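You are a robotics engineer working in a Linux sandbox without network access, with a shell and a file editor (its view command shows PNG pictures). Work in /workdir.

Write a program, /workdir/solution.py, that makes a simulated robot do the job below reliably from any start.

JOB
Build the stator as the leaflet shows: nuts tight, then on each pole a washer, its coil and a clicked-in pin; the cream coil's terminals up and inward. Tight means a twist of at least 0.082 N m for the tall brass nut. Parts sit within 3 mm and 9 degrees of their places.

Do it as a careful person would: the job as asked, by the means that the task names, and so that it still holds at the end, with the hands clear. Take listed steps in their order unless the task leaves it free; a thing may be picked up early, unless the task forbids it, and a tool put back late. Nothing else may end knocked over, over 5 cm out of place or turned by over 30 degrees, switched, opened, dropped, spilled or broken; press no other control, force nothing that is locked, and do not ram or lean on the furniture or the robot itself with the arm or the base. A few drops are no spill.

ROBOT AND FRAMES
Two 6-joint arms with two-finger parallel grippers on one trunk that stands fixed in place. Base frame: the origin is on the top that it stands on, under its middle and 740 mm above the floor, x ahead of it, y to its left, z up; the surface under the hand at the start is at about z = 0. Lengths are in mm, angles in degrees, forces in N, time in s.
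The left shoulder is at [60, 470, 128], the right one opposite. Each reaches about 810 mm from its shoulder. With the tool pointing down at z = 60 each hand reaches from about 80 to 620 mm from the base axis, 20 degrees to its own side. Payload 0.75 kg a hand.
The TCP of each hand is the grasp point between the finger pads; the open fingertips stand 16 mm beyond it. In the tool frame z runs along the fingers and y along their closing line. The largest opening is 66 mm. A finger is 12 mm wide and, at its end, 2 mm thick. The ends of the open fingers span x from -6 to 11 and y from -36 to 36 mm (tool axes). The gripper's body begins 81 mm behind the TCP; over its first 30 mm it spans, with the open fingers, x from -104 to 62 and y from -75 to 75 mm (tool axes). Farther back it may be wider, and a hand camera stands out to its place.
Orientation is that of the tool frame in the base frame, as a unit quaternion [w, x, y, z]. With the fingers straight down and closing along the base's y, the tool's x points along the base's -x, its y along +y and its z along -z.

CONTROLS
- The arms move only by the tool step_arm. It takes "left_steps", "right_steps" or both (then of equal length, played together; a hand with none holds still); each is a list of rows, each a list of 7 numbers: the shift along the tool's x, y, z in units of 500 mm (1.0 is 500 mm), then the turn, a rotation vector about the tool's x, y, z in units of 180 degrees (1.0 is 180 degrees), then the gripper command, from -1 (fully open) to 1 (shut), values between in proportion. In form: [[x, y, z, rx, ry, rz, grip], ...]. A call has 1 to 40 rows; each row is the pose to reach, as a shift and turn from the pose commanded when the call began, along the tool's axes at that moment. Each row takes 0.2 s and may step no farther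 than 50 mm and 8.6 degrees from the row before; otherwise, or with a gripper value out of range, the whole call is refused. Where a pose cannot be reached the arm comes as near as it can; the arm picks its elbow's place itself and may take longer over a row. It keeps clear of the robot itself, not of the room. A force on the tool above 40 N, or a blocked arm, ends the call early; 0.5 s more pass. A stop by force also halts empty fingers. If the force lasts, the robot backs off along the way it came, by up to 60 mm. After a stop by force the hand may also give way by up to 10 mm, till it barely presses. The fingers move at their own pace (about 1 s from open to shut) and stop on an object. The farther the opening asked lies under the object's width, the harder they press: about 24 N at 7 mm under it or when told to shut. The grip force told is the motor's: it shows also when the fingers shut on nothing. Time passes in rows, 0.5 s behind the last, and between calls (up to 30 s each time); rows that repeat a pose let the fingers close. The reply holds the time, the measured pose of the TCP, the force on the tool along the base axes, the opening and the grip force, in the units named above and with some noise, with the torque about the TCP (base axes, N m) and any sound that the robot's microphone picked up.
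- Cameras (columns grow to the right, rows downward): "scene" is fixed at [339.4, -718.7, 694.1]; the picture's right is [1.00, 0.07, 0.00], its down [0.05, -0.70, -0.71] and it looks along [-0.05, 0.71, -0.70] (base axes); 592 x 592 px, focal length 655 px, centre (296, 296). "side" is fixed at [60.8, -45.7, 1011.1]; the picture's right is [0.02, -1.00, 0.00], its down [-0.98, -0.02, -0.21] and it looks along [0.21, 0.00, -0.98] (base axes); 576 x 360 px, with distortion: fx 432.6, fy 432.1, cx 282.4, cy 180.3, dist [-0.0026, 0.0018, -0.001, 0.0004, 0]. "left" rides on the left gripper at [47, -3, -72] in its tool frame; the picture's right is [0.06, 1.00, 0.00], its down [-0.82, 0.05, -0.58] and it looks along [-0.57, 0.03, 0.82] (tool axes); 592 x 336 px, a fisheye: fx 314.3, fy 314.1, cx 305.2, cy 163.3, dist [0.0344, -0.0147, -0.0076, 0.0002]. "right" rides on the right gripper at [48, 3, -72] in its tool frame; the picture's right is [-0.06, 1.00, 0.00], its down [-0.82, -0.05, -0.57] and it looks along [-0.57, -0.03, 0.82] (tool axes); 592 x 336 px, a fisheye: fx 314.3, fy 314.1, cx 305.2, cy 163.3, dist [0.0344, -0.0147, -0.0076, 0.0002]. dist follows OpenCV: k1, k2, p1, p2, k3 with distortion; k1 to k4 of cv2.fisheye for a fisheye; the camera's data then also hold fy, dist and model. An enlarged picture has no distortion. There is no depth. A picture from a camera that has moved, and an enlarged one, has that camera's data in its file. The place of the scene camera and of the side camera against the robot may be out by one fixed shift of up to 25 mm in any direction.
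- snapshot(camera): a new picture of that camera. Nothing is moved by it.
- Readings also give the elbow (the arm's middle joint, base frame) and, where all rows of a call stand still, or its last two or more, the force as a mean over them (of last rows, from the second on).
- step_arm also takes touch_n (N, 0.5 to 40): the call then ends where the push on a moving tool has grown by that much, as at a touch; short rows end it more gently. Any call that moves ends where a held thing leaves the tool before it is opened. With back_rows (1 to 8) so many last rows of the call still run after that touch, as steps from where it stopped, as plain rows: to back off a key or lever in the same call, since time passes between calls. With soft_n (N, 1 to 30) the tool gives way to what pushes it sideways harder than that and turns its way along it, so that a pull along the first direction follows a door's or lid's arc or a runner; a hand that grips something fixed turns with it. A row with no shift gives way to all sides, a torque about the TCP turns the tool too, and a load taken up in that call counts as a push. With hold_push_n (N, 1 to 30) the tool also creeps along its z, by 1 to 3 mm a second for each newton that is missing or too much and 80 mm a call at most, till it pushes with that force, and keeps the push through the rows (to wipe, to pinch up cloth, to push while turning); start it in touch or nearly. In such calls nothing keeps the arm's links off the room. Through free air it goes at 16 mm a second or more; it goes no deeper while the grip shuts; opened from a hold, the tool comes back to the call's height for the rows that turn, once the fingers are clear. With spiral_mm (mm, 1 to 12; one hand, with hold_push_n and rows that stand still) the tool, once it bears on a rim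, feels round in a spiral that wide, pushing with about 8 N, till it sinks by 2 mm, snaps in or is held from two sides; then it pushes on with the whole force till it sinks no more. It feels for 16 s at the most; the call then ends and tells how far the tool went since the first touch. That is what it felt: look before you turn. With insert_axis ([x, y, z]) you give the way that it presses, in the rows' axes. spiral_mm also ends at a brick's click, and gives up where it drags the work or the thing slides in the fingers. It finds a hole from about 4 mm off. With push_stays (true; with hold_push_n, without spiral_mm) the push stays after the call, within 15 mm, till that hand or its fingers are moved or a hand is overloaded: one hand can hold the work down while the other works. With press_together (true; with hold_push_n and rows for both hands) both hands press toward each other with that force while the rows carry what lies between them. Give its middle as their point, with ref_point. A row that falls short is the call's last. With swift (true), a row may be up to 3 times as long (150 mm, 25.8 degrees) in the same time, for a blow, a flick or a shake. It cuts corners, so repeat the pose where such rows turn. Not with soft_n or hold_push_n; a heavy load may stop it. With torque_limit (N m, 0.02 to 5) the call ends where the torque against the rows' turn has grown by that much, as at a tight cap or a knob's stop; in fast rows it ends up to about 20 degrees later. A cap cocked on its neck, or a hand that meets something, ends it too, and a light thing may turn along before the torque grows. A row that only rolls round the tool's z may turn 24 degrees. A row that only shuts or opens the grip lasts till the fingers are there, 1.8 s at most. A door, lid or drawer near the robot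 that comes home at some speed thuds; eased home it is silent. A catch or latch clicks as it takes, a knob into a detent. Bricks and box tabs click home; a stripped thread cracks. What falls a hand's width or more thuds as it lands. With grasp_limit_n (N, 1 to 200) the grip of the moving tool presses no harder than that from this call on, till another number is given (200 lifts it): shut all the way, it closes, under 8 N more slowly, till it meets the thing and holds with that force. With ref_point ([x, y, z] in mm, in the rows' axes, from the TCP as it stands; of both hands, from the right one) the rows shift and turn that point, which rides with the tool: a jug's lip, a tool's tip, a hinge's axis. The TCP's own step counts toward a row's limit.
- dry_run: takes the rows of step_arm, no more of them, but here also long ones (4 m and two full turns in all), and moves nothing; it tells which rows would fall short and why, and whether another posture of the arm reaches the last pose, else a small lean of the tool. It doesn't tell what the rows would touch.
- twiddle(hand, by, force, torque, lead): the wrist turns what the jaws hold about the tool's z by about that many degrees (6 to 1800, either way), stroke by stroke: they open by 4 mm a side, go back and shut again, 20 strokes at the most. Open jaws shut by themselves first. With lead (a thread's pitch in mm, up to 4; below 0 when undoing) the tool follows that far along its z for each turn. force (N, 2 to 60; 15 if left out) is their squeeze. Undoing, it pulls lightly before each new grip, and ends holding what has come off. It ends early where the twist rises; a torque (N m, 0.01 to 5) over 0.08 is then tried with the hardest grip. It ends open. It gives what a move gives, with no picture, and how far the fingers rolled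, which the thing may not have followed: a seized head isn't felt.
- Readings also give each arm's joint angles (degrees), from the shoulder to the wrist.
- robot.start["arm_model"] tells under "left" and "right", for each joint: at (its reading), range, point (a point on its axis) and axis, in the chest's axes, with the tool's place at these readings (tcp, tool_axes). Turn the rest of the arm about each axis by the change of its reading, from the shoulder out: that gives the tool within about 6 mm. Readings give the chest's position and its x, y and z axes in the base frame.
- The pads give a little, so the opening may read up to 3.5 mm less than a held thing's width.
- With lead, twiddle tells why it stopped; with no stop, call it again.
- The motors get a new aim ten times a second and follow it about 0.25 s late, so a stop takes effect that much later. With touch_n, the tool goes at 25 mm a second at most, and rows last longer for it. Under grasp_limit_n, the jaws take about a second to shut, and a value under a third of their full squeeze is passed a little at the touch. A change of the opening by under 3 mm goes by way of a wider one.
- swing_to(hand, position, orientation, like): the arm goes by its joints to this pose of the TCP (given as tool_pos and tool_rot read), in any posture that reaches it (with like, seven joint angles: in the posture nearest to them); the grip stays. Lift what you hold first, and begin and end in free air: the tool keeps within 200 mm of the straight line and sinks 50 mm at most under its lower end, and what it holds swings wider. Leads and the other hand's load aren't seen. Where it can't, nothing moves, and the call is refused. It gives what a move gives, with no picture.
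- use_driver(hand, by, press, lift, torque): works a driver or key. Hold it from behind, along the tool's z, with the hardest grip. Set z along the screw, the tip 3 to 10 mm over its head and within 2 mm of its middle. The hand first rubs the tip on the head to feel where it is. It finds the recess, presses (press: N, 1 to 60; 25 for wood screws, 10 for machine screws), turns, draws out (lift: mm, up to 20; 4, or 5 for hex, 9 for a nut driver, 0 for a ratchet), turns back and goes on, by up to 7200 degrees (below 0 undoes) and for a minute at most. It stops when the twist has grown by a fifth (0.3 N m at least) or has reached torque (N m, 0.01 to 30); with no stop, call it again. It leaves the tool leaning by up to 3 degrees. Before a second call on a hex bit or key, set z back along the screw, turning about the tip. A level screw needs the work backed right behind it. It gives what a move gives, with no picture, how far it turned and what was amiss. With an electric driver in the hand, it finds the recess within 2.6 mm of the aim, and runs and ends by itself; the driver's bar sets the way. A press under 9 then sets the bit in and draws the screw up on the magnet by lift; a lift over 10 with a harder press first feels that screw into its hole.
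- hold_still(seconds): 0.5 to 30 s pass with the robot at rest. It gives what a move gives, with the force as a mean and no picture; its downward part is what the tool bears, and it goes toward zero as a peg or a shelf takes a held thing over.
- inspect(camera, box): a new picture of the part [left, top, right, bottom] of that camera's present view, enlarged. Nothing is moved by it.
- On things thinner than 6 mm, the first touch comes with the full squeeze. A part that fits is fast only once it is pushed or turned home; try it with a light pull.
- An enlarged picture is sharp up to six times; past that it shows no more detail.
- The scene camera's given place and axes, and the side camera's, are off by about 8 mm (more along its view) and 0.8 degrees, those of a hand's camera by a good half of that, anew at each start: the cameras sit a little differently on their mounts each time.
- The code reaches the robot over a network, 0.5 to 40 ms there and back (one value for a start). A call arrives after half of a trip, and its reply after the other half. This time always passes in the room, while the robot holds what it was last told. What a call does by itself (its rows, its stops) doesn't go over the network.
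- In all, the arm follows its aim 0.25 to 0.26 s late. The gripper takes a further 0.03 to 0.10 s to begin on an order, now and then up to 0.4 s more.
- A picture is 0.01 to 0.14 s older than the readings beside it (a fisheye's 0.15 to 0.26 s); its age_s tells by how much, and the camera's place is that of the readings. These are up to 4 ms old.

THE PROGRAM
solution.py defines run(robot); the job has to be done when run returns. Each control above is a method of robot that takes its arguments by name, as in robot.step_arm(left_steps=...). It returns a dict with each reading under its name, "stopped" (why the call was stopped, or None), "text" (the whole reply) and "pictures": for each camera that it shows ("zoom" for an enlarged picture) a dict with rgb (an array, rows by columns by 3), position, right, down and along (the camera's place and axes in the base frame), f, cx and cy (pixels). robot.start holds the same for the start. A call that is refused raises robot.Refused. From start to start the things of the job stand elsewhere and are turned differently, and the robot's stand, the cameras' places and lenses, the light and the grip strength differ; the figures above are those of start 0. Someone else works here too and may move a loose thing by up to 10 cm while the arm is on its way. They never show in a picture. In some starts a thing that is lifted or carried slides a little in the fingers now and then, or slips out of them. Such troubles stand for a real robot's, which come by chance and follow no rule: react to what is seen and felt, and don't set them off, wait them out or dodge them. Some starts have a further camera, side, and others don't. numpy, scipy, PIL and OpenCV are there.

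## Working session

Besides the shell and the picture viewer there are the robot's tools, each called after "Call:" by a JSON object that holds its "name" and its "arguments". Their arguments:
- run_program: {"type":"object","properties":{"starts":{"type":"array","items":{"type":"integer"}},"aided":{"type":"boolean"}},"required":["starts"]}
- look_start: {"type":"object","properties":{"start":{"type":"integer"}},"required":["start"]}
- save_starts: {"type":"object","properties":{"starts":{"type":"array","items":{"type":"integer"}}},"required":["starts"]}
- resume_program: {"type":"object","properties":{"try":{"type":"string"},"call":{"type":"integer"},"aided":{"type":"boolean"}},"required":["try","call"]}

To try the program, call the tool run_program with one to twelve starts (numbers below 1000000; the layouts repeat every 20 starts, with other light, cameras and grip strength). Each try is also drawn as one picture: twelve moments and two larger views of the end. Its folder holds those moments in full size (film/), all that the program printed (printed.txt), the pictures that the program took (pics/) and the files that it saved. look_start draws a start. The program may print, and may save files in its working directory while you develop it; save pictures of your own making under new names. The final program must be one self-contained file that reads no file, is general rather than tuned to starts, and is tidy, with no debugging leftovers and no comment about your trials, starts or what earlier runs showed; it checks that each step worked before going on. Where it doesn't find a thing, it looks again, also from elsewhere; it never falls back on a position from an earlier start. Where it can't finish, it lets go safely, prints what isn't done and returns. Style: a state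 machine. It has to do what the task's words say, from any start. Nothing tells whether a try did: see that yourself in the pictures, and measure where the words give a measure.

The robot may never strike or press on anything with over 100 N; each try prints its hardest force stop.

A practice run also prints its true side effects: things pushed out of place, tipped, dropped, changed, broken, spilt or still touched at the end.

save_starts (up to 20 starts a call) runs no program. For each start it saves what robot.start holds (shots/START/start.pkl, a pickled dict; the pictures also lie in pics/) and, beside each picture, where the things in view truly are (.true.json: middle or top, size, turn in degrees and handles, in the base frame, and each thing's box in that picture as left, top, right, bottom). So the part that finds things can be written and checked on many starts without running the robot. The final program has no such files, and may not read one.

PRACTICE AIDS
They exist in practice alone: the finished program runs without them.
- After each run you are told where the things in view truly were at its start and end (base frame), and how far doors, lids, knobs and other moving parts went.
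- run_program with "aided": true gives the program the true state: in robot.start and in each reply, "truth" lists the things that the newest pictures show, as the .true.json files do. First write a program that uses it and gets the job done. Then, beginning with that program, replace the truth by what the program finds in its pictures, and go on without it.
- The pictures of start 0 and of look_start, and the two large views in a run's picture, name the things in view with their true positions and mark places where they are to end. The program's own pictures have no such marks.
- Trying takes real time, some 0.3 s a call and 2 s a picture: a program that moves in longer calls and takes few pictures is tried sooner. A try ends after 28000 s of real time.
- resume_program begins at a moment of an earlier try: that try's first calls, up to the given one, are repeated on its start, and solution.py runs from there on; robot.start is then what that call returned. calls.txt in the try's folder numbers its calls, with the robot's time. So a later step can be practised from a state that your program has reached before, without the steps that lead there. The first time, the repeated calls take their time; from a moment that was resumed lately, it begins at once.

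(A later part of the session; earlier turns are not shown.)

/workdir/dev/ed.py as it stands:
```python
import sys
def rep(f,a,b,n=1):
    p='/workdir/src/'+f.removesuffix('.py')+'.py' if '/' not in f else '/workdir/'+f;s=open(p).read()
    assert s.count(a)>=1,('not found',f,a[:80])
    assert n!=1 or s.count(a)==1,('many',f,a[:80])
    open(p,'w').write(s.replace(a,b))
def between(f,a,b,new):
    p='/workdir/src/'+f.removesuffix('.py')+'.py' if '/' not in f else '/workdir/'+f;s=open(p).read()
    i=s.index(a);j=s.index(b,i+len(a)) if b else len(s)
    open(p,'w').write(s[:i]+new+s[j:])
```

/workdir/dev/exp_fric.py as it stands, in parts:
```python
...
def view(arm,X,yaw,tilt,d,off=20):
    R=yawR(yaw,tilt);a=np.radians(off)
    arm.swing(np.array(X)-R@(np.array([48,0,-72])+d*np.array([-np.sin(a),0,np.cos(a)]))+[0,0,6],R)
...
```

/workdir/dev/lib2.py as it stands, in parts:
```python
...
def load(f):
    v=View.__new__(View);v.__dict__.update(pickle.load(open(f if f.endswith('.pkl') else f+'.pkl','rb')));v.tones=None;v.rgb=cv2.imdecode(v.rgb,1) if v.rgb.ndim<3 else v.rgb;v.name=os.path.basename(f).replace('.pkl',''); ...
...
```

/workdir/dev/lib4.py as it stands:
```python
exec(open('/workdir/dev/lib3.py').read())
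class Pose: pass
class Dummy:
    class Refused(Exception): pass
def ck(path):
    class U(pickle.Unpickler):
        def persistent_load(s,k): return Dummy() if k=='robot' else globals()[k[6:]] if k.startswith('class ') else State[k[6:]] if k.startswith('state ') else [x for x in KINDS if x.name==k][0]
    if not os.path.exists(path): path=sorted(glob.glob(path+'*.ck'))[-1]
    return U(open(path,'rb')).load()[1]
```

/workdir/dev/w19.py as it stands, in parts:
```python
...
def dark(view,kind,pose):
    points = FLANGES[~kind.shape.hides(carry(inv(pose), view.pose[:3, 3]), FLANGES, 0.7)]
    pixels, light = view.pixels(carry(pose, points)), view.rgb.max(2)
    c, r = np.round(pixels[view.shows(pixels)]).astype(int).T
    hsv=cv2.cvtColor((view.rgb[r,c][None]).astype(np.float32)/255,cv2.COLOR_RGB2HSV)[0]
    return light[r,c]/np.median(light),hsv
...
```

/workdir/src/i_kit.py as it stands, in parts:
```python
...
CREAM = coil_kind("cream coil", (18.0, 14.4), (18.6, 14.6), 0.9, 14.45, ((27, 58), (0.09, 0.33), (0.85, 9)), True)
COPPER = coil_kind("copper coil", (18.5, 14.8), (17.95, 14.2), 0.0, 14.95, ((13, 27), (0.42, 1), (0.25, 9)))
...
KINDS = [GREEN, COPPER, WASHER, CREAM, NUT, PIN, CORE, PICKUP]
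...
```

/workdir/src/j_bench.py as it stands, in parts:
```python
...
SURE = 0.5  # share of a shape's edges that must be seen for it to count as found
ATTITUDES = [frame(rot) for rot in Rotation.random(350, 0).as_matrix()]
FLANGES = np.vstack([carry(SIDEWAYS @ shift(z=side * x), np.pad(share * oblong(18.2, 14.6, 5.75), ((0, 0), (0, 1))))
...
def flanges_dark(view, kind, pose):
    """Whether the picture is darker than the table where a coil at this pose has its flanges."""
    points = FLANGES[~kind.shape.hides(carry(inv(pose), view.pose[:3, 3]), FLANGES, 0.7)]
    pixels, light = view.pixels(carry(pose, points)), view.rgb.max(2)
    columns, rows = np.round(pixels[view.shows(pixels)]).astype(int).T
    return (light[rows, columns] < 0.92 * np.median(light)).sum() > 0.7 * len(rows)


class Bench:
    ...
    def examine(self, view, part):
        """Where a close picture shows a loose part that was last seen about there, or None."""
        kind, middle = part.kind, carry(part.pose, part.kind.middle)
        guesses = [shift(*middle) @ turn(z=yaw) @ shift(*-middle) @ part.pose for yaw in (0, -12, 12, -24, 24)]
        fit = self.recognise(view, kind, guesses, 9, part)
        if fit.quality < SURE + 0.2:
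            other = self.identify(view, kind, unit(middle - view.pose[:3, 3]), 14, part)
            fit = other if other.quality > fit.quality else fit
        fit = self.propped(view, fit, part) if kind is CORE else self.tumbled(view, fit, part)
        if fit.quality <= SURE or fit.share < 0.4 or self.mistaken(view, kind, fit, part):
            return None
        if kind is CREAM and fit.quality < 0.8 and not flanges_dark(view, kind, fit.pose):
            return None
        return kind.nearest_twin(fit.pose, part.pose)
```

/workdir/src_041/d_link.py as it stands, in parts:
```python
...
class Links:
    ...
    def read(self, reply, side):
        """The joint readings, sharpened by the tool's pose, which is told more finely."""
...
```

View /workdir/dev/m.jpg

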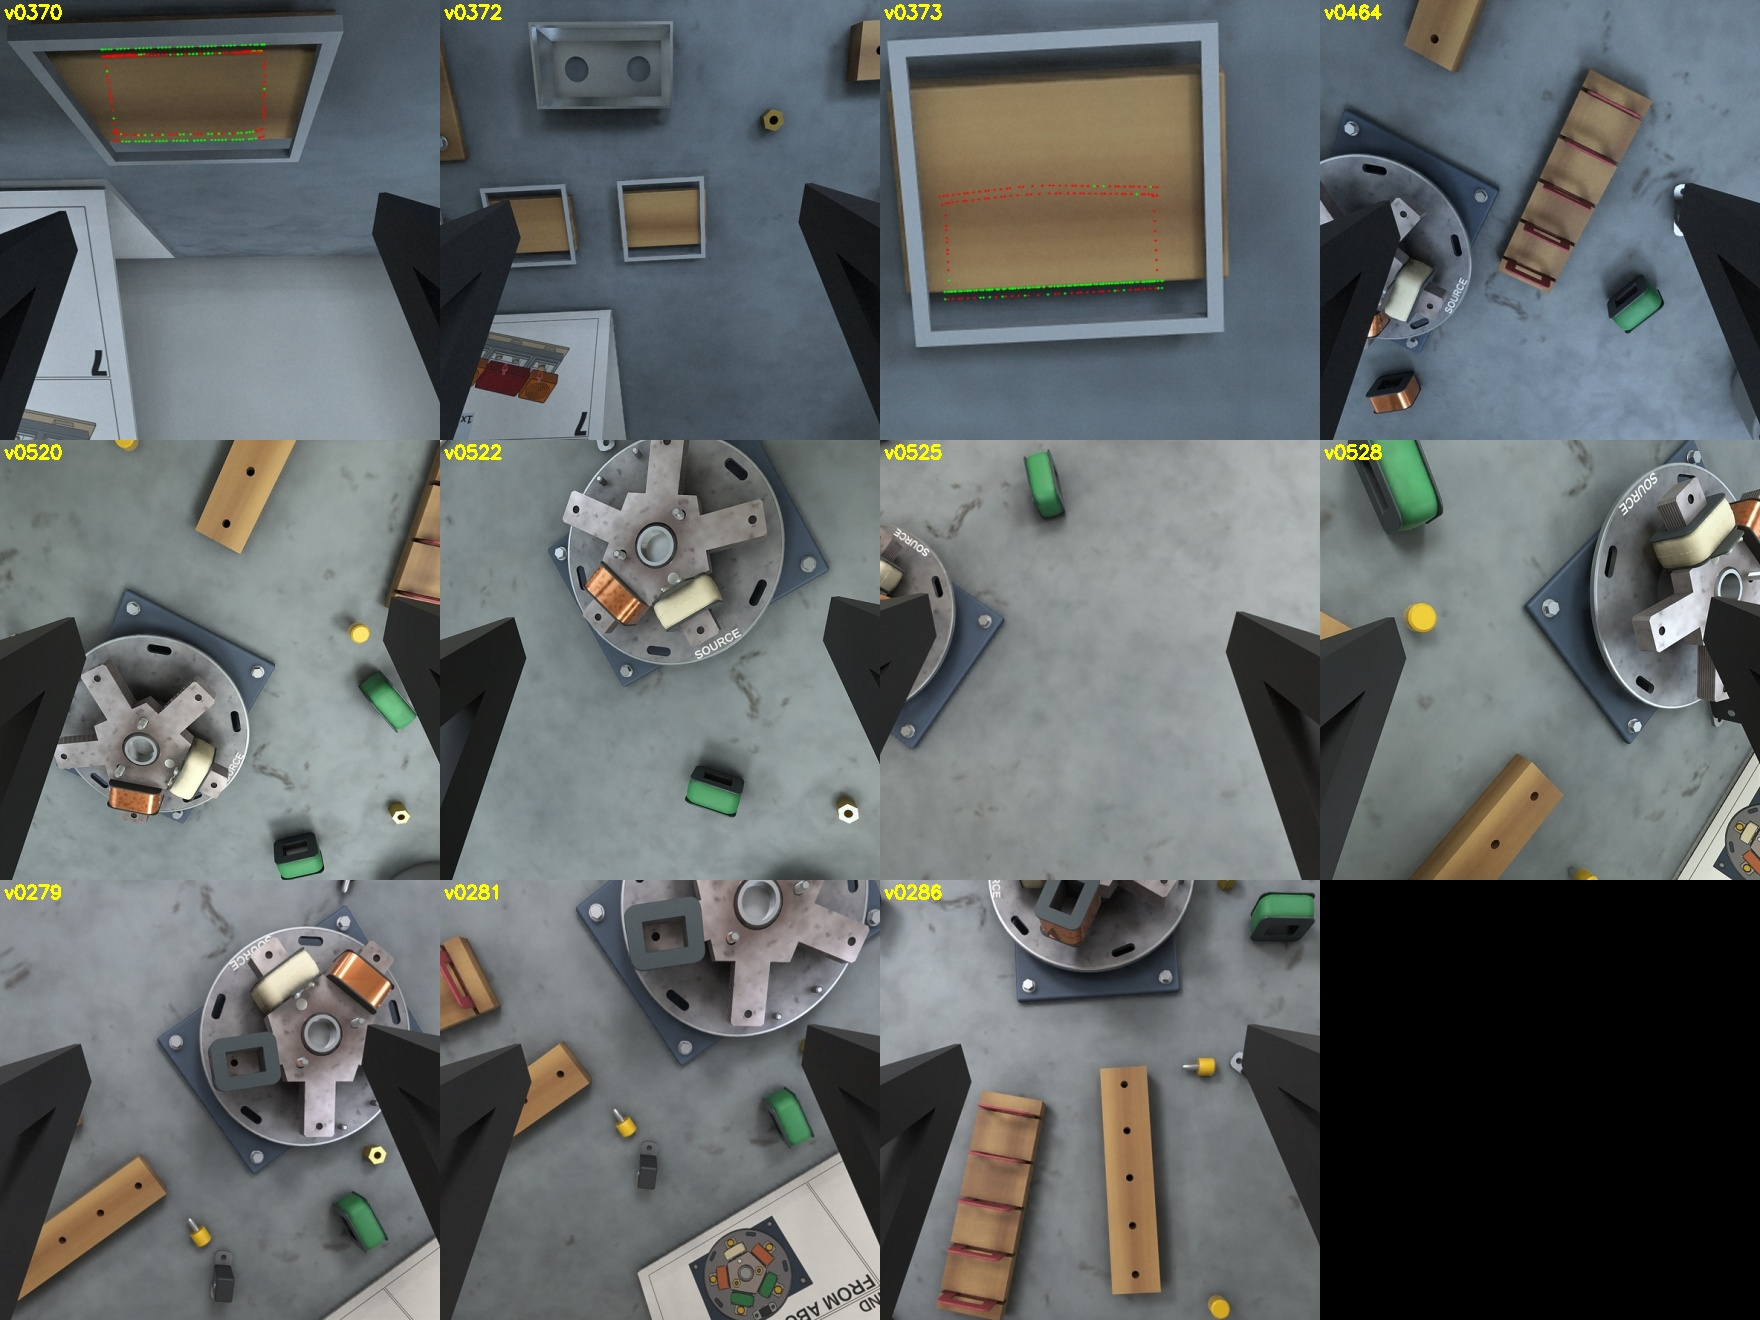

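```bash
cd /workdir && python - <<'EOF'
import sys; sys.path.insert(0,'/workdir/dev')
from ed import *
rep('j_bench','''    """Whether the picture is darker than the table where a coil at this pose has its flanges."""''',
'''    """Whether the picture is darker than the table, and not brown, where a coil at this pose has its flanges."""''')
rep('j_bench','''    return (light[rows, columns] < 0.92 * np.median(light)).sum() > 0.7 * len(rows)''',
'''    red, _, blue = view.rgb[rows, columns].T.astype(float)
    return ((light[rows, columns] < 0.92 * np.median(light)) & (blue > 0.75 * red - 4)).sum() > 0.7 * len(rows)''')
rep('j_bench','''        if kind is CREAM and fit.quality < 0.8 and not flanges_dark(view, kind, fit.pose):''',
'''        if fit.quality < PLAIN.get(kind, 0) and not flanges_dark(view, kind, fit.pose):''')
rep('j_bench','''ATTITUDES =''','''PLAIN = {CREAM: 0.8, COPPER: 0.74}  # below this share, bare metal or wood may pass for these coils
ATTITUDES =''')
EOF
cat > dev/w20.py <<'EOF'
exec(open('/workdir/dev/lib4.py').read())
out=sum([pickle.load(open(f'/workdir/dev/w18_{k}.pkl','rb')) for k in (0,1)],[])
for d,no,name,worth,q,share,pose,ok in sorted(out,key=lambda o:(o[2],o[4])):
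    if name.startswith('green') or q<=0.5: continue
    kind=[k for k in KINDS if k.name==name][0];v=load(f'{d}/v{no:04d}.pkl')
    print(d[-2:],no,name[:3],'q%.2f'%q,int(ok),int(flanges_dark(v,kind,pose)),end=' | ')
EOF
python dev/w20.py
```

```text
31 575 cop q0.51 1 0 | 36 317 cop q0.52 1 0 | 25 439 cop q0.53 1 0 | 25 393 cop q0.54 1 0 | 36 282 cop q0.54 1 0 | 25 400 cop q0.54 1 0 | 36 355 cop q0.55 1 0 | 25 460 cop q0.56 1 0 | 36 328 cop q0.57 1 0 | 25 444 cop q0.59 1 0 | 25 415 cop q0.60 1 0 | 25 452 cop q0.60 1 0 | 25 447 cop q0.61 1 0 | 25 454 cop q0.61 1 1 | 25 398 cop q0.62 1 0 | 25 395 cop q0.62 1 0 | 25 425 cop q0.66 1 0 | 25 462 cop q0.67 1 0 | 25 436 cop q0.68 1 0 | 25 502 cop q0.70 1 1 | 21 265 cop q0.77 1 1 | 31 615 cop q0.78 1 1 | 24 282 cop q0.78 1 1 | 36 232 cop q0.79 1 1 | 36 435 cop q0.80 1 0 | 25 258 cre q0.56 1 1 | 29 181 cre q0.58 1 1 | 29 164 cre q0.58 1 1 | 21 170 cre q0.60 1 1 | 25 254 cre q0.60 1 1 | 25 256 cre q0.61 1 1 | 29 144 cre q0.62 1 1 | 25 188 cre q0.62 1 1 | 26 120 cre q0.62 1 1 | 31 218 cre q0.64 1 1 | 24 149 cre q0.65 1 1 | 29 187 cre q0.66 1 1 | 29 168 cre q0.66 1 1 | 25 186 cre q0.66 1 1 | 31 197 cre q0.66 1 1 | 21 173 cre q0.66 1 1 | 25 252 cre q0.66 1 1 | 26 136 cre q0.67 1 1 | 36 142 cre q0.67 1 1 | 29 107 cre q0.67 1 1 | 26 173 cre q0.68 1 1 | 26 175 cre q0.68 1 1 | 31 350 cre q0.68 1 1 | 29 109 cre q0.68 1 1 | 23 211 cre q0.69 1 1 | 25 307 cre q0.69 1 1 | 31 282 cre q0.69 1 1 | 36 129 cre q0.69 1 1 | 24 147 cre q0.69 1 1 | 29 146 cre q0.70 1 0 | 31 393 cre q0.70 1 1 | 31 180 cre q0.71 1 1 | 31 390 cre q0.71 1 1 | 26 138 cre q0.71 1 1 | 29 184 cre q0.71 1 1 | 31 305 cre q0.72 1 1 | 26 191 cre q0.72 1 1 | 25 182 cre q0.72 1 1 | 26 107 cre q0.72 1 1 | 36 164 cre q0.72 1 1 | 25 184 cre q0.72 1 1 | 36 144 cre q0.73 1 1 | 25 150 cre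 q0.74 1 1 | 21 155 cre q0.74 1 1 | 31 371 cre q0.74 1 1 | 26 154 cre q0.75 1 1 | 25 234 cre q0.75 1 1 | 31 216 cre q0.75 1 1 | 31 308 cre q0.76 1 1 | 31 327 cre q0.76 1 1 | 25 132 cre q0.76 1 1 | 25 311 cre q0.76 1 1 | 31 352 cre q0.77 1 1 | 25 292 cre q0.77 1 1 | 31 262 cre q0.77 1 1 | 24 184 cre q0.77 1 1 | 25 152 cre q0.77 1 1 | 31 412 cre q0.78 1 1 | 25 205 cre q0.78 1 1 | 31 410 cre q0.78 1 1 | 24 112 cre q0.79 1 1 | 31 246 cre q0.79 1 1 | 31 427 cre q0.80 1 1 | 23 213 cre q0.80 1 1 | 25 129 cre q0.80 1 1 | 29 105 cre q0.80 1 1 | 31 375 cre q0.80 1 1 | 25 275 cre q0.81 1 1 | 31 280 cre q0.81 1 1 | 
```

```bash
cd /workdir && python - <<'EOF'
import sys; sys.path.insert(0,'/workdir/dev')
from ed import *
rep('j_bench','''    return ((light[rows, columns] < 0.92 * np.median(light)) & (blue > 0.75 * red - 4)).sum() > 0.7 * len(rows)''',
'''    dark, brown = light[rows, columns] < 0.92 * np.median(light), blue < 0.75 * red - 4
    return dark.sum() > 0.7 * len(rows) and brown.sum() < 0.35 * len(rows)''')
EOF
python dev/w20.py | tr '|' '\n' | awk '($3=="cre" && $6==0) || ($3=="cop" && $6==1)'; cat src/a_geom.py src/b_shape.py src/d_link.py
```

```text
 25 454 cop q0.61 1 1 
 25 502 cop q0.70 1 1 
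 21 265 cop q0.77 1 1 
 31 615 cop q0.78 1 1 
 24 282 cop q0.78 1 1 
 36 232 cop q0.79 1 1 
import copy
import enum
import itertools

import cv2
import numpy as np
from scipy.optimize import linear_sum_assignment
from scipy.spatial.transform import Rotation

cv2.setNumThreads(1)

# ---------------------------------------------------------------------------------------------
# Frames: 4 x 4 matrices in mm. Small moves are 6-vectors: shift in mm, then turn in degrees.
# ---------------------------------------------------------------------------------------------

RAD = np.pi / 180
EYE = np.eye(4)
UP = np.array([0.0, 0.0, 1.0])


def frame(rot=None, pos=(0, 0, 0)):
    out = np.eye(4)
    if rot is not None:
        out[:3, :3] = rot
    out[:3, 3] = pos
    return out


def shift(x=0.0, y=0.0, z=0.0):
    return frame(None, (x, y, z))


def turn(x=0.0, y=0.0, z=0.0):
    return frame(cv2.Rodrigues(np.array([x, y, z], float) * RAD)[0])


def nudge(d):
    return shift(*d[:3]) @ turn(*d[3:])


def inv(pose):
    return frame(pose[:3, :3].T, -pose[:3, :3].T @ pose[:3, 3])


def gap(a, b):
    """The small move d, in a's axes, with a @ nudge(d) == b."""
    d = inv(a) @ b
    return np.r_[d[:3, 3], Rotation.from_matrix(d[:3, :3]).as_rotvec() / RAD]


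def carry(pose, points):
    return np.asarray(points, float) @ pose[:3, :3].T + pose[:3, 3]


def norm(v):
    return np.linalg.norm(v, axis=-1)


def unit(v):
    return v / np.maximum(norm(v), 1e-9)[..., None]


def heading(v):
    return np.arctan2(v[1], v[0]) / RAD


def wrap(angle, period=360.0):
    return (angle + period / 2) % period - period / 2


def spread(shifts, turns, about=EYE):
    """Covariance of a small move whose independent parts are given in the frame `about`."""
    rot, pos = about[:3, :3], about[:3, 3]
    m = np.zeros((6, 6))
    m[:3, :3] = m[3:, 3:] = rot
    m[:3, 3:] = np.cross(pos, rot.T).T * RAD
    m = m * np.r_[np.broadcast_to(shifts, 3), np.broadcast_to(turns, 3)]
    return m @ m.T


# ---------------------------------------------------------------------------------------------
# Shapes: stacks of outlines, kept as sampled edges (to fit) and as solids (to hide and avoid).
# ---------------------------------------------------------------------------------------------

def circle(radius, x=0.0, y=0.0, n=32):
    a = np.arange(n) * 2 * np.pi / n
    return np.c_[x + radius * np.cos(a), y + radius * np.sin(a)]


def oblong(hx, hy, radius=0.0, n=5):
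    corners = np.array([[1, 1], [-1, 1], [-1, -1], [1, -1]])
    if not radius:
        return corners * np.array([hx, hy], float)
    a = (np.arange(4)[:, None] + np.linspace(0, 1, n + 1)) * np.pi / 2
    arcs = radius * np.stack([np.cos(a), np.sin(a)], -1)
    return ((corners * [hx - radius, hy - radius])[:, None] + arcs).reshape(-1, 2)


def spun(outline, angle):
    return outline @ turn(z=angle)[:2, :2].T


class Solid:
    """An extruded outline with holes; it tells how deep points lie in it."""

    def __init__(self, outline, holes, low, high, pose):
        self.back, self.low, self.high = inv(pose), low, high
        self.cell = max(0.15, np.ptp(outline, axis=0).max() / 400)
        self.corner = outline.min(0) - 1
        self.far = outline.max(0) + 1
        mask = np.zeros(np.ceil((self.far - self.corner) / self.cell + 1).astype(int)[::-1], np.uint8)
        for loop, value in [(outline, 1)] + [(hole, 0) for hole in holes]:
            points = np.round((loop - self.corner) / self.cell * 16).astype(np.int32)
            cv2.fillPoly(mask, [points], value, shift=4)
        self.depth = cv2.distanceTransform(mask, cv2.DIST_L2, 3) * self.cell

    def hides(self, eye, points, margin=0.4):
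        eye, points = carry(self.back, eye), carry(self.back, points)
        ray = eye - points
        ray[np.abs(ray) < 1e-9] = 1e-9
        a = (np.r_[self.corner, self.low + margin / 2] - points) / ray
        b = (np.r_[self.far, self.high - margin / 2] - points) / ray
        enter, leave = np.maximum(np.minimum(a, b).max(1), 0), np.minimum(np.maximum(a, b).min(1), 1)
        hit = np.flatnonzero(enter < leave)
        along = enter[hit, None] + (leave - enter)[hit, None] * np.linspace(0, 1, 20)
        cells = ((points[hit, None, :2] + along[..., None] * ray[hit, None, :2] - self.corner) / self.cell + 0.5)
        cells = cells.astype(int)
        hidden = np.zeros(len(points), bool)
        hidden[hit] = self.depth[cells[..., 1], cells[..., 0]].max(1, initial=0) > margin + self.cell
        return hidden


class Shape:
    """Edge samples: place, tangent, the two faces' normals, crease or not, and dark side if any."""

    def __init__(self, spacing):
        self.spacing, self.solids = spacing, []
        self.samples = np.zeros((0, 14))

    def edge(self, a, b, left, right, crease, tone=0):
        """Straight edges from a to b; tone 1 means that the left, seen from outside, is darker."""
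        a, b, left, right = (np.atleast_2d(np.asarray(v, float)) for v in (a, b, left, right))
        flags = np.c_[np.broadcast_to(crease, len(a)), np.broadcast_to(tone, len(a))]
        reach = np.cumsum(norm(b - a)) / self.spacing
        count = np.diff(np.r_[0, np.floor(reach + 0.537)]).astype(int)
        which = np.repeat(np.arange(len(a)), count)
        part = (np.arange(len(which)) - np.repeat(np.cumsum(count) - count, count) + 0.5) / count[which]
        rows = np.c_[a, unit(b - a), left, right, flags][which]
        rows[:, :3] += (b - a)[which] * part[:, None]
        self.samples = np.vstack([self.samples, rows])

    def loft(self, outline, levels, pose=EYE, creases=None, hole=False, tone=0, sides=True):
        """Walls through levels of (z, inset). creases: per level 1 sharp, 0 rounded, None unused."""
        outline = outline[::-1] if hole else outline
        step = unit(np.roll(outline, -1, 0) - outline)
        out = np.c_[step[:, 1], -step[:, 0]]
        before = np.roll(out, 1, 0)
        bend = (out * before).sum(1)
        mitre = (out + before) / (1 + bend)[:, None]
        rings = [carry(pose, np.c_[outline - inset * mitre, np.full(len(outline), z)]) for z, inset in levels]
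        along = np.c_[step, np.zeros(len(step))] @ pose[:3, :3].T
        cap = np.tile(pose[:3, 2], (len(outline), 1))
        faces = [-cap] + [unit(np.cross(along, b - a)) for a, b in zip(rings, rings[1:])] + [cap]
        for k, ring in enumerate(rings):
            crease = 1 if creases is None else creases[k]
            if crease is not None:
                mine = tone if k == len(rings) - 1 else tone * (k == 0) * -1
                self.edge(ring, np.roll(ring, -1, 0), faces[k + 1], faces[k], crease, -mine if hole else mine)
            if sides and k and norm(ring[0] - rings[k - 1][0]) > 2.07 * self.spacing:
                self.edge(rings[k - 1], ring, np.roll(faces[k], 1, 0), faces[k], bend < np.cos(40 * RAD))

    def mark(self, outline, z, tone, pose=EYE):
        """A flat outline on a face that looks along z; tone 1 if it is darker inside, -1 if lighter."""
        ring = carry(pose, np.c_[outline, np.full(len(outline), z)])
        cap = np.tile(pose[:3, 2], (len(ring), 1))
        self.edge(ring, np.roll(ring, -1, 0), cap, cap, 1, tone)

    def solid(self, outline, low, high, pose=EYE, holes=()):
        self.solids.append(Solid(outline, holes, low, high, pose))

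    def add(self, other, pose=EYE):
        rows = other.samples.copy()
        rows[:, :3] = carry(pose, rows[:, :3])
        for k in (3, 6, 9):
            rows[:, k:k + 3] = rows[:, k:k + 3] @ pose[:3, :3].T
        self.samples = np.vstack([self.samples, rows])
        for solid in other.solids:
            solid = copy.copy(solid)
            solid.back = solid.back @ inv(pose)
            self.solids.append(solid)
        return self

    def hides(self, eye, points, margin=0.4):
        hidden = np.zeros(len(points), bool)
        for solid in self.solids:
            hidden |= solid.hides(eye, points, margin)
        return hidden

    def seen_from(self, eye):
        rows = self.samples
        ray = unit(eye - rows[:, :3])
        left, right = (ray * rows[:, 6:9]).sum(1), (ray * rows[:, 9:12]).sum(1)
        outline = (left > 0) != (right > 0)
        rows = rows[outline | ((rows[:, 12] > 0) & (left > 0))]
        return rows[~self.hides(eye, rows[:, :3])]


# ---------------------------------------------------------------------------------------------
# An arm's links. Joint values are 6-vectors in degrees; all functions also take stacks of them.
# ---------------------------------------------------------------------------------------------

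JOINTS = [0, 1, 3, 4, 5, 6]


def hinge(axis, angles):
    c, s = np.cos(angles * RAD), np.sin(angles * RAD)
    i, j = (axis + 1) % 3, (axis + 2) % 3
    out = np.zeros(np.shape(angles) + (3, 3))
    out[..., axis, axis] = 1
    out[..., i, i], out[..., i, j], out[..., j, i], out[..., j, j] = c, -s, s, c
    return out


class Links:
    """Waist, shoulder, elbow and a wrist whose three axes meet; the left arm mirrors the right."""

    def __init__(self, start, side):
        model = start["arm_model"][side]
        points = np.array(model["point"])[JOINTS]
        upper = points[2] - points[1]
        self.sign = np.sign(model["axis"][0][2])
        self.limits = np.array(model["range"])[JOINTS]
        self.shoulder = points[1] + start["chest position"]
        self.upper, self.fore, self.hand = norm(upper), norm(points[4] - points[2]), norm(model["tcp"] - points[4])
        self.crook = wrap(np.arctan2(upper @ np.cross(model["axis"][1], UP), upper[2]) / RAD - model["at"][1])

    def chain(self, q):
        """The joints' axes and places, and the tool's pose."""
        q = np.moveaxis(np.asarray(q, float), -1, 0)
        waist = hinge(2, self.sign * q[0])
        fore = waist @ hinge(1, q[1] + q[2])
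        bent = fore @ hinge(2, self.sign * q[3]) @ hinge(1, q[4])
        elbow = self.shoulder + self.upper * (waist @ hinge(1, q[1] + self.crook))[..., 2]
        wrist = elbow + self.fore * fore[..., 2]
        pose = np.zeros(q.shape[1:] + (4, 4))
        pose[..., :3, :3] = bent @ hinge(2, self.sign * q[5])
        pose[..., :3, 3] = wrist + self.hand * bent[..., 2]
        pose[..., 3, 3] = 1
        axes = [self.sign * waist[..., 2], waist[..., 1], waist[..., 1],
                self.sign * fore[..., 2], bent[..., 1], self.sign * bent[..., 2]]
        places = [self.shoulder + 0 * elbow] * 2 + [elbow] + [wrist] * 3
        return np.stack(axes, -2), np.stack(places, -2), pose

    def tool(self, q):
        return self.chain(q)[2]

    def jacobian(self, q):
        """The tool's shift and turn, along the base's axes, for a degree of each joint."""
        axes, places, pose = self.chain(q)
        return np.vstack([np.cross(axes, pose[:3, 3] - places).T * RAD, axes.T])

    def solve(self, pose):
        """Joint values for a pose, elbow up, and by how many mm it lies within the arm's stretch."""
        reach = pose[..., :3, 3] - self.hand * pose[..., :3, 2] - self.shoulder
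        waist, span = np.arctan2(reach[..., 1], reach[..., 0]) / RAD, norm(reach)
        bend = np.arccos(np.clip((span ** 2 - self.upper ** 2 - self.fore ** 2) / (2 * self.upper * self.fore), -1, 1))
        lift = np.arctan2(norm(reach[..., :2]), reach[..., 2])
        lift = (lift - np.arctan2(self.fore * np.sin(bend), self.upper + self.fore * np.cos(bend))) / RAD
        rest = hinge(1, -lift - bend / RAD) @ hinge(2, -waist) @ pose[..., :3, :3]
        q = [self.sign * waist, lift - self.crook, bend / RAD + self.crook,
             self.sign * np.arctan2(rest[..., 1, 2], rest[..., 0, 2]) / RAD,
             np.arccos(np.clip(rest[..., 2, 2], -1, 1)) / RAD,
             self.sign * np.arctan2(rest[..., 2, 1], -rest[..., 2, 0]) / RAD]
        return np.stack(q, -1), self.upper + self.fore - span

    def slack(self, q):
        """Degrees from the nearest joint limit."""
        return np.minimum(q - self.limits[:, 0], self.limits[:, 1] - q).min(-1)

    def read(self, reply, side):
        """The joint readings, sharpened by the tool's pose, which is told more finely."""
        q = np.array(reply[side + "_joint angles"])[JOINTS]
        rot = Rotation.from_quat(np.roll(reply[side + "_tool_rot"], -1))
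        pose = self.tool(q)
        miss = np.r_[reply[side + "_tool_pos"] - pose[:3, 3],
                     (rot * Rotation.from_matrix(pose[:3, :3].T)).as_rotvec() / RAD]
        weight = np.repeat([10.0, 20.0], 3)
        slope = self.jacobian(q) * weight[:, None]
        return q + np.linalg.solve(slope.T @ slope + np.eye(6) / 0.03 ** 2, slope.T @ (miss * weight))
```

```bash
cd /workdir && cat src/f_arm.py src/g_room.py
```

```text
# ---------------------------------------------------------------------------------------------
# One arm: moves that allow for its soft, sticky joints, and pictures from its hand.
# ---------------------------------------------------------------------------------------------

STIFFNESS = np.array([2.6, 4.6, 4.2, 1.55, 2.2, 0.15])  # N m for a degree
DROOP = np.array([0, 0.18, 0.09, 0.5, 0.55, 0])  # degrees for a N m of the arm's own weight
FRICTION = np.array([0.15, 1.1, 0.45, 0.2, 0.22, 0.22])  # degrees that an order leads a moving joint
RIPPLE = np.array([0.09, 0.15, 0.25, 0.17, 0.2, 0.17])  # degrees by which that lead varies
HEAVY = np.array([0, 1, 1, 0, 0, 0])  # joints that creep on under a lead
STRENGTH = 11.4  # N m that the shoulder can be trusted to lift
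JOINT_SETS = np.array(list(itertools.product((0, 1), repeat=6)), float)
ROW_UNITS = np.repeat([500.0, 180.0], 3)
FINGER_X, FINGER_Z, OPEN = 3.0, 15.0, 66.0
PAD = np.array([2.5, 0.0, 10.0])


class Stuck(Exception):
    """A step cannot go on as planned."""


def finger_corners(width, back=-60.0):
    """Corners of both fingers in the tool's frame, from their tips back to z = back."""
    tip = np.array([[-2, 0, FINGER_Z], [8, 0, FINGER_Z], [8, 1.6, FINGER_Z], [-2, 1.6, FINGER_Z]])
    slope = np.array([[-0.37, 0.1, -1], [0.2, 0.1, -1], [0.2, 0.44, -1], [-0.37, 0.44, -1]])
    corners = np.vstack([tip, tip + slope * (FINGER_Z - back)]) + [0, width / 2, 0]
    return corners, corners * [1, -1, 1]


class Arm:
    def __init__(self, robot, side):
        self.robot, self.side, self.links = robot, side, Links(robot.start, side)
        self.clicks, self.tried = 0, []
        self.note(robot.start)
        self.lens = View(robot.start["pictures"][side])
        self.told_mount = inv(self.links.tool(self.q)) @ self.lens.pose
        self.offset, self.mount = np.zeros(6), self.told_mount
        self.order, self.in_step, self.opening = self.q.copy(), False, OPEN
        self.weight, self.balance, self.leads = 0.0, PAD, np.array([-FRICTION, FRICTION])

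    def note(self, reply):
        self.q = self.links.read(reply, self.side)
        self.width = reply[self.side + "_grip_width"]
        self.force, self.moment = np.array(reply[self.side + "_force"]), np.array(reply[self.side + "_moment"])
        self.stopped = reply["stopped"] or ("out of reach" if "out of reach" in reply["text"] else None)
        self.clicks += any(sound in reply["text"].partition("heard:")[2][:60] for sound in ("snap", "click"))

    def confirm(self):
        if self.stopped:
            raise Stuck(f"the {self.side} arm was stopped: {self.stopped}")

    def twist(self, readings=3):
        """The torque against a turn about the tool's z, as the mean of some readings at rest."""
        total = 0.0
        for _ in range(readings):
            self.note(self.robot.hold_still(seconds=0.5))
            total -= self.moment @ self.links.tool(self.q)[:3, 2]
        return total / readings

    def pose(self, q=None):
        return self.links.tool((self.q if q is None else q) + self.offset)

    def solve(self, pose):
        q, spare = self.links.solve(pose)
        return q - self.offset, spare

    def own_torques(self, q):
        """What the arm's own weight asks of each joint, in N m; the shoulder's is negative."""
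        axes, places, pose = self.links.chain(q)
        masses = [(places[..., 1:3, :].mean(-2), 0.8, 2), (places[..., 2:4, :].mean(-2), 0.75, 3),
                  (pose[..., :3, :] @ (-12, 0, -125, 1), 0.95, 6)]
        return sum((axes * np.cross(at[..., None, :] - places, UP)).sum(-1) * (np.arange(6) < n) * kg * 9.81e-3
                   for at, kg, n in masses)

    def rest_order(self, q, force=(0, 0, 0)):
        """The order that holds the joints at q in the middle of their friction, pushing with a force."""
        axes, places, pose = self.links.chain(q)
        loads = [(PAD, force), (self.balance, UP * self.weight)]
        torques = sum(axes * np.cross(carry(pose, at) - places, load) for at, load in loads).sum(1) * 1e-3
        return q + self.own_torques(q) * DROOP + torques / STIFFNESS

    def lead(self, way, q):
        """By how much the orders must lead joints that move this way (-1 to 1; 0 stays) at these readings.
        The shoulder's friction grows with its load."""
        grown = np.ones(6)
        grown[1] = np.clip(0.55 - 0.075 * self.own_torques(q)[1], 0.7, 1.12)
        return self.leads.mean(0) + way * grown * np.diff(self.leads, axis=0)[0] / 2

    def learn_leads(self, way, order):
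        """Learns from where the joints have come to rest under an order."""
        lacking = order - self.rest_order(self.q) - self.lead(way, self.q)
        for row, sign in zip(self.leads, (-1, 1)):
            row[:] = np.clip(row + 0.35 * lacking * (way == sign), sign * FRICTION - 2.5 * RIPPLE, sign * FRICTION + 2.5 * RIPPLE)

    def play(self, orders, **options):
        """Sends joint orders, one a row, with more rows put in where a step would be too long."""
        fine = [self.order]
        for order in orders:
            step = gap(self.links.tool(fine[-1]), self.links.tool(order))
            count = int(max(norm(step[:3]) / 46, norm(step[3:]) / 8)) + 1
            if np.array_equal(order[:5], fine[-1][:5]):
                count = int(abs(order[5] - fine[-1][5]) / 23.5) + 1
            fine += list(np.linspace(fine[-1], order, count + 1)[1:])
        poses = self.links.tool(np.array(fine))
        first = 0
        while first < len(fine) - 1:
            rows = []
            for pose in poses[first + 1:first + 41]:
                rows.append(np.r_[gap(poses[first], pose) / ROW_UNITS, 1 - self.opening / (OPEN / 2)].tolist())
                if np.abs(rows[-1][:6]).max() > 0.9 or norm(rows[-1][3:6]) > 0.9:
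                    break
            first += len(rows)
            self.note(self.robot.step_arm(**{self.side + "_steps": rows}, **options))
            self.order = fine[first]
            if self.stopped:
                self.lose_step()
                return False
        return True

    def lose_step(self):
        """After a move that the robot ended or made by itself, its standing order is only a guess."""
        self.order, self.in_step = self.rest_order(self.q), False

    def regain_step(self):
        """In free air: gives the robot an absolute order, on which later rows can build."""
        order = self.rest_order(self.q)
        pose = self.links.tool(order)
        self.note(self.robot.swing_to(
            hand=self.side, position=pose[:3, 3].tolist(), like=np.insert(order, 2, 0).tolist(),
            orientation=np.roll(Rotation.from_matrix(pose[:3, :3]).as_quat(), 1).tolist()))
        self.order, self.in_step = order, True

    def follow(self, path, rest=True, force=(0, 0, 0), **options):
        """Leads the joints along a path of readings, a row for each, and lets them come to rest."""
        path = np.array(path)
        ways = np.tanh(np.diff(path, axis=0, prepend=[self.q]) / 0.03)
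        orders = [self.rest_order(q, force) + self.lead(way, q) for q, way in zip(path, ways)]
        orders += [orders[-1]] * 2
        if rest:
            orders.append(self.rest_order(path[-1]) + self.lead(0.3 * ways[-1], path[-1]))
        return self.play(orders, **options)

    def line(self, goal, pace=20.0, **options):
        """A straight move of the tool, by `pace` mm a row."""
        start = self.pose()
        step = gap(start, goal)
        count = int(max(norm(step[:3]) / pace, norm(step[3:]) / min(6, pace / 2))) + 1
        poses = np.array([start @ nudge(step * k / count) for k in range(1, count + 1)])
        return self.follow(self.solve(poses)[0], **options)

    def miss(self, goal, point, slack, axes):
        """How far a point of the tool is off its goal, in units of slack, and its slope by the joints."""
        pose = self.pose()
        slope = self.links.jacobian(self.q + self.offset)
        slope[:3] += np.cross(slope[3:].T, pose[:3, :3] @ point).T * RAD
        miss = np.r_[carry(goal, point) - carry(pose, point), pose[:3, :3] @ gap(pose, goal)[3:]]
        weigh = np.kron(np.eye(2), axes.T) / np.array(slack)[:, None]
        return weigh @ miss, weigh @ slope

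    def surest_step(self, miss, slope, caution=1.0):
        """The joint step that closes a miss with as little as may be of the joints' stick and slip."""
        slopes = slope * JOINT_SETS[1:, None]
        normal = slopes.transpose(0, 2, 1) @ slopes + 0.02 * np.eye(6)
        steps = np.linalg.solve(normal, (miss @ slopes)[..., None])[..., 0]
        cost = norm(steps @ slope.T - miss) ** 2 + caution * JOINT_SETS[1:] @ (RIPPLE ** 2 * (slope ** 2).sum(0) + 0.05)
        return steps[cost.argmin()]

    def inch(self, goal, point, slack, axes=np.eye(3), force=None, caution=1.0, rows=1):
        """A short move towards a goal by few joints: in free air, or pushing on with a force."""
        step = self.surest_step(*self.miss(goal, point, slack, axes), caution)
        way, push = np.sign(step), np.zeros(3) if force is None else force
        orders = [self.rest_order(self.q + step * k / rows, push) + self.lead(way, self.q) for k in range(1, rows + 1)]
        orders += orders[-1:]
        if force is not None:
            return self.play(orders)
        if self.play(orders + [orders[-1], orders[-1] - 0.7 * way * FRICTION * HEAVY]):
            self.learn_leads(way, orders[-1])
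        return not self.stopped

    def relax(self):
        """Takes the strain off the joints, so that they stay where they are."""
        self.play([self.rest_order(self.q) + self.lead(0, self.q)])

    def settle(self, goal, point=PAD, slack=(0.6, 0.6, 0.6, 1, 1, 1), axes=np.eye(3), rounds=12):
        """Inches on until the point lies within slack of its goal; the slack grows a little with each try."""
        for k in range(rounds):
            if np.abs(self.miss(goal, point, slack, axes)[0]).max() < 1 + 0.05 * k:
                return True
            if not self.inch(goal, point, slack, axes, caution=0.15):
                break
        return False

    def roll(self, angle, pace=23.0, **options):
        """Turns the tool about its own z by the last joint alone."""
        rolls = np.linspace(0, angle, int(abs(angle) / pace) + 2)[1:] * self.links.sign
        return self.play(self.order + rolls[:, None] * np.eye(6)[5], **options)

    def feel(self, way):
        """Lets a held part that bears on a rim feel for its hole, pressing along a direction of the room."""
        axis = self.links.tool(self.order)[:3, :3].T @ way
        self.play([self.order] * 3, hold_push_n=5, spiral_mm=3, insert_axis=axis.tolist())
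        self.lose_step()

    def fingers(self, opening, **options):
        self.opening = float(np.clip(opening, 0, OPEN))
        self.play([self.order] * 2, **options)

    def look(self, points, margin=0.0):
        """A picture from the hand, enlarged on these points of the room and so many mm round them."""
        pose = self.pose() @ self.mount
        points = carry(inv(pose), points)
        pixels = self.lens.project(np.vstack([points + [x, y, 0] for x, y in lattice(*[(-margin, margin)] * 2)]))
        side = int(np.clip(np.ptp(pixels, axis=0).max(), 56, self.lens.size.min()))
        corner = np.clip((pixels.min(0) + pixels.max(0) - side) / 2, 0, self.lens.size - side).astype(int)
        view = View(self.robot.inspect(camera=self.side, box=np.r_[corner, corner + side].tolist())["pictures"]["zoom"])
        view.pose, view.q = pose, self.q
        self.mask_fingers(view)
        return view

    def mask_fingers(self, view, margin=0.6):
        mask = np.zeros(view.rgb.shape[:2], np.uint8)
        for corners in finger_corners(self.width):
            rim = np.linspace(corners[:4], corners[4:], 25)
            rim = carry(inv(self.mount), np.linspace(rim, np.roll(rim, 1, 1), 4).reshape(-1, 3))
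            pixels = np.clip(view.project(rim[rim[:, 2] > 8]), -20000, 20000)
            cv2.fillConvexPoly(mask, cv2.convexHull(np.round(pixels).astype(np.int32)), 1)
        view.free = cv2.distanceTransform(1 - mask, cv2.DIST_L2, 3) > 1.5 + margin * view.f[0] / 90


# ---------------------------------------------------------------------------------------------
# What stands in the way, and moves that keep clear of it.
# ---------------------------------------------------------------------------------------------

class Block:
    """A box about a pose, with its upright edges rounded by radius."""

    def __init__(self, pose, half, radius=0.0):
        self.pose, self.half, self.radius = pose, np.array(half, float), radius

    def moved(self, pose):
        return Block(pose @ self.pose, self.half, self.radius)

    def distance(self, points):
        out = np.abs((points - self.pose[:3, 3]) @ self.pose[:3, :3]) - self.half
        x, y, z = out[..., 0] + self.radius, out[..., 1] + self.radius, out[..., 2]
        return off_corner(off_corner(x, y) - self.radius, z)

    def corners(self, n=2):
        return carry(self.pose, lattice(*(np.linspace(-h, h, n) for h in self.half)))


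def off_corner(a, b):
    """The distance from the quarter of a plane in which both a and b are negative."""
    return np.sqrt(np.maximum(a, 0) ** 2 + np.maximum(b, 0) ** 2) + np.minimum(np.maximum(a, b), 0)


def lattice(*axes):
    return np.array(list(itertools.product(*axes)), float)


def post(radius, low, high, x=0.0, y=0.0):
    return Block(shift(x, y, (low + high) / 2), (radius, radius, (high - low) / 2), radius)


TRUNK = [post(51, 0, 58), post(37, 0, 108), Block(shift(0, 0, 100) @ turn(y=-22) @ shift(z=300), (23, 23, 300), 23)]
FIXTURE_BLOCKS = [Block(shift(z=BASE_Z / 2), (60, 82, BASE_Z / 2)), post(72.3, 8, PLATE_Z), post(26, 0, BOSS_Z)]
FIXTURE_BLOCKS += [post(12.7, 0, HUB_Z)] + [post(6, 0, 11, x, y) for x in (-48, 48) for y in (-70, 70)]
FIXTURE_BLOCKS += [post(2.5, 0, STUD_Z, STUD_RADIUS).moved(turn(z=angle)) for angle in STUDS]

# The hand behind its fingers, as balls: x, y, z in the tool's frame, and radius.
HAND_BALLS = np.vstack([lattice((-14, 14), np.linspace(-63, 63, 7), [-95], [17]),
                        lattice((-90, -68, -46), (-18, 18), (-112, -136), [19]),
                        lattice([0], [0], (-125, -160, -200), [42]),
                        [[52, 0, -80, 13], [32, 0, -88, 10]]])
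FOREARM_RADIUS, AMPLE = 38.0, 30.0  # mm; more room than AMPLE is not measured


def finger_points(width):
    points = []
    for corners in finger_corners(width, -70):
        rings = corners[:4] + (corners[4:] - corners[:4]) * np.array([0, 4, 8, 13, 20, 29, 42, 58, 75])[:, None, None] / 85
        points += [rings, (rings[:, ::2] + rings[:, 1::2]) / 2]
    return np.vstack([p.reshape(-1, 3) for p in points])


OPEN_FINGERS = finger_points(OPEN)


def clearance(points, blocks, radii=0.0, most=5.0):
    """For each set of points or balls (sets x points x 3), the least distance to any block, up to `most` mm."""
    least, girth = np.full(len(points), most), np.reshape(radii, (-1, 1))
    low, high = (points - girth).min(1), (points + girth).max(1)
    for block in blocks:
        middle, extent = block.pose[:3, 3], np.abs(block.pose[:3, :3]) @ block.half
        apart = np.maximum(middle - extent - high, low - middle - extent).max(1)
        near = np.flatnonzero(apart < least)
        if len(near):
            least[near] = np.minimum(least[near], (block.distance(points[near]) - radii).min(1))
    return least


def placed(poses, points):
    return (poses[:, :3, :3] @ points.swapaxes(-1, -2) + poses[:, :3, 3:]).swapaxes(1, 2)


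def body_room(arm, q, blocks):
    """Room left round the hand's body and the forearm, for a stack of joint readings."""
    _, places, poses = arm.links.chain(q + arm.offset)
    forearm = places[:, 2, None] + (places[:, 3] - places[:, 2])[:, None] * np.linspace(0, 0.85, 6)[:, None]
    hand = placed(poses, HAND_BALLS[:, :3])
    foot = post(118, 0, 80, *arm.links.shoulder[:2])
    waist = post(85, 0, 175, *arm.links.shoulder[:2])
    return np.minimum.reduce([clearance(hand, blocks + [foot, waist], HAND_BALLS[:, 3], AMPLE),
                              clearance(forearm, blocks, FOREARM_RADIUS, AMPLE),
                              clearance(placed(poses, OPEN_FINGERS), [foot], 0, AMPLE),
                              (hand[..., 2] - HAND_BALLS[:, 3]).min(1), forearm[..., 2].min(1) - FOREARM_RADIUS])


def free_room(arm, q, blocks, load=None):
    """Room left round the whole hand, with the points of a load, in free air."""
    points = placed(arm.pose(q), OPEN_FINGERS if load is None else np.vstack([finger_points(arm.width), load]))
    return np.minimum.reduce([clearance(points, blocks, 0, AMPLE), points[..., 2].min(1), body_room(arm, q, blocks)])


def reachable(arm, poses, spare=1.0):
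    """Joint readings for a stack of poses, and which of them the arm can take."""
    q, left = arm.solve(poses)
    return q, (left > spare) & (arm.links.slack(q) > 3.5) & (q[..., 4] > 12)


def travel(arm, goal, blocks, clutter, load=None):
    """Goes by the joints to these readings, over raised stations where the direct way is too close
    to the blocks or to a layer of clutter, so many mm high, that may lie anywhere."""
    if not arm.in_step:
        arm.regain_step()
    best, best_path = -np.inf, None
    for route in detours(arm, np.array([arm.q, goal])):
        if arm.links.slack(np.array(route[1:])).min() > 0:
            path = np.vstack([arm.q] + [eased(arm, a, b, arm.weight > 0) for a, b in zip(route, route[1:])])
            gone = np.r_[0, np.cumsum(norm(np.diff(arm.pose(path)[:, :3, 3], axis=0)))]
            rooms = [free_room(arm, path, group, load) for group in (blocks, [Block(EYE, (2000, 2000, clutter))])]
            wanted = [np.minimum(room[0] + slope * gone, room[-1] + slope * (gone[-1] - gone)).clip(max=25) - 3
                      for room, slope in zip(rooms, (0.1, 0.5))]
            spare = np.subtract(rooms, wanted).min()
            if spare > best and rooms[0].min() > min(rooms[0][0], rooms[0][-1], 6) - 3:
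                best, best_path = spare, path[1:]
            if best >= 0:
                break
    if best_path is None:
        raise Stuck(f"the {arm.side} arm has no free way")
    arm.follow(best_path)
    arm.confirm()


def detours(arm, ends):
    def raised(q, height):
        pose = arm.pose(q)
        back = unit((arm.links.shoulder - pose[:3, 3]) * [1, 1, 0])
        for pull in (0, 0.3, 0.7, 1.2):
            q, ok = reachable(arm, shift(*height * (UP + pull * back)) @ pose)
            if ok:
                break
        return q if ok else None

    yield list(ends)
    for heights in ((40, 0), (0, 40), (40, 40), (90, 40), (40, 90), (90, 90), (160, 160)):
        stations = [raised(q, height) for q, height in zip(ends, heights) if height]
        if all(q is not None for q in stations):
            yield [ends[0], *stations, ends[1]]
    folded = [np.r_[q[0], 5, 80, 0, 85, q[5]] for q in ends]
    for height in (40, 90):
        stations = [raised(q, height) for q in ends]
        yield [q for q in (ends[0], stations[0], *folded, stations[1], ends[1]) if q is not None]


def eased(arm, a, b, gentle):
    """Rows from a to b that gather and lose speed over two rows each."""
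    poses = arm.links.tool(np.linspace(a, b, 13))
    steps = np.abs(np.array([gap(p, n) for p, n in zip(poses, poses[1:])]))
    count = 12 * max(norm(steps[:, :3]).max() / 42, norm(steps[:, 3:]).max() / 7.6) * (1.6 if gentle else 1)
    count = int(count + 2.5)
    speed = np.minimum(np.minimum(np.arange(count), np.arange(count)[::-1]) + 1, 3)
    return a + (b - a) * (np.cumsum(speed) / speed.sum())[:, None]


def viewpoints(arm, target, distance, blocks, aside):
    """Joint readings from which the hand camera sees a point, so many degrees aside from the tool's z;
    and for each the direction from the point to the camera."""
    sight = np.array([-np.sin(aside * RAD), 0, np.cos(aside * RAD)])
    leans = [EYE] + [turn(z=way) @ turn(y=tilt) @ turn(z=-way) for tilt in (15, 30, 40) for way in range(0, 360, 45)]
    poses = np.array([shift(*target) @ lean @ turn(z=yaw) @ turn(y=180) @ shift(*-(arm.mount[:3, 3] + distance * sight))
                      for lean in leans for yaw in range(0, 360, 30)])
    q, ok = reachable(arm, poses, 4)
    q = q[ok]
    q = q[free_room(arm, q, blocks) > 25] if len(q) else q
    return q, unit((arm.pose(q) @ arm.mount)[:, :3, 3] - target)


def effort(arm, q):
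    """About how many seconds a move to these readings takes."""
    return np.abs((q - arm.q) / [22, 22, 25, 38, 38, 38]).max(-1)
```

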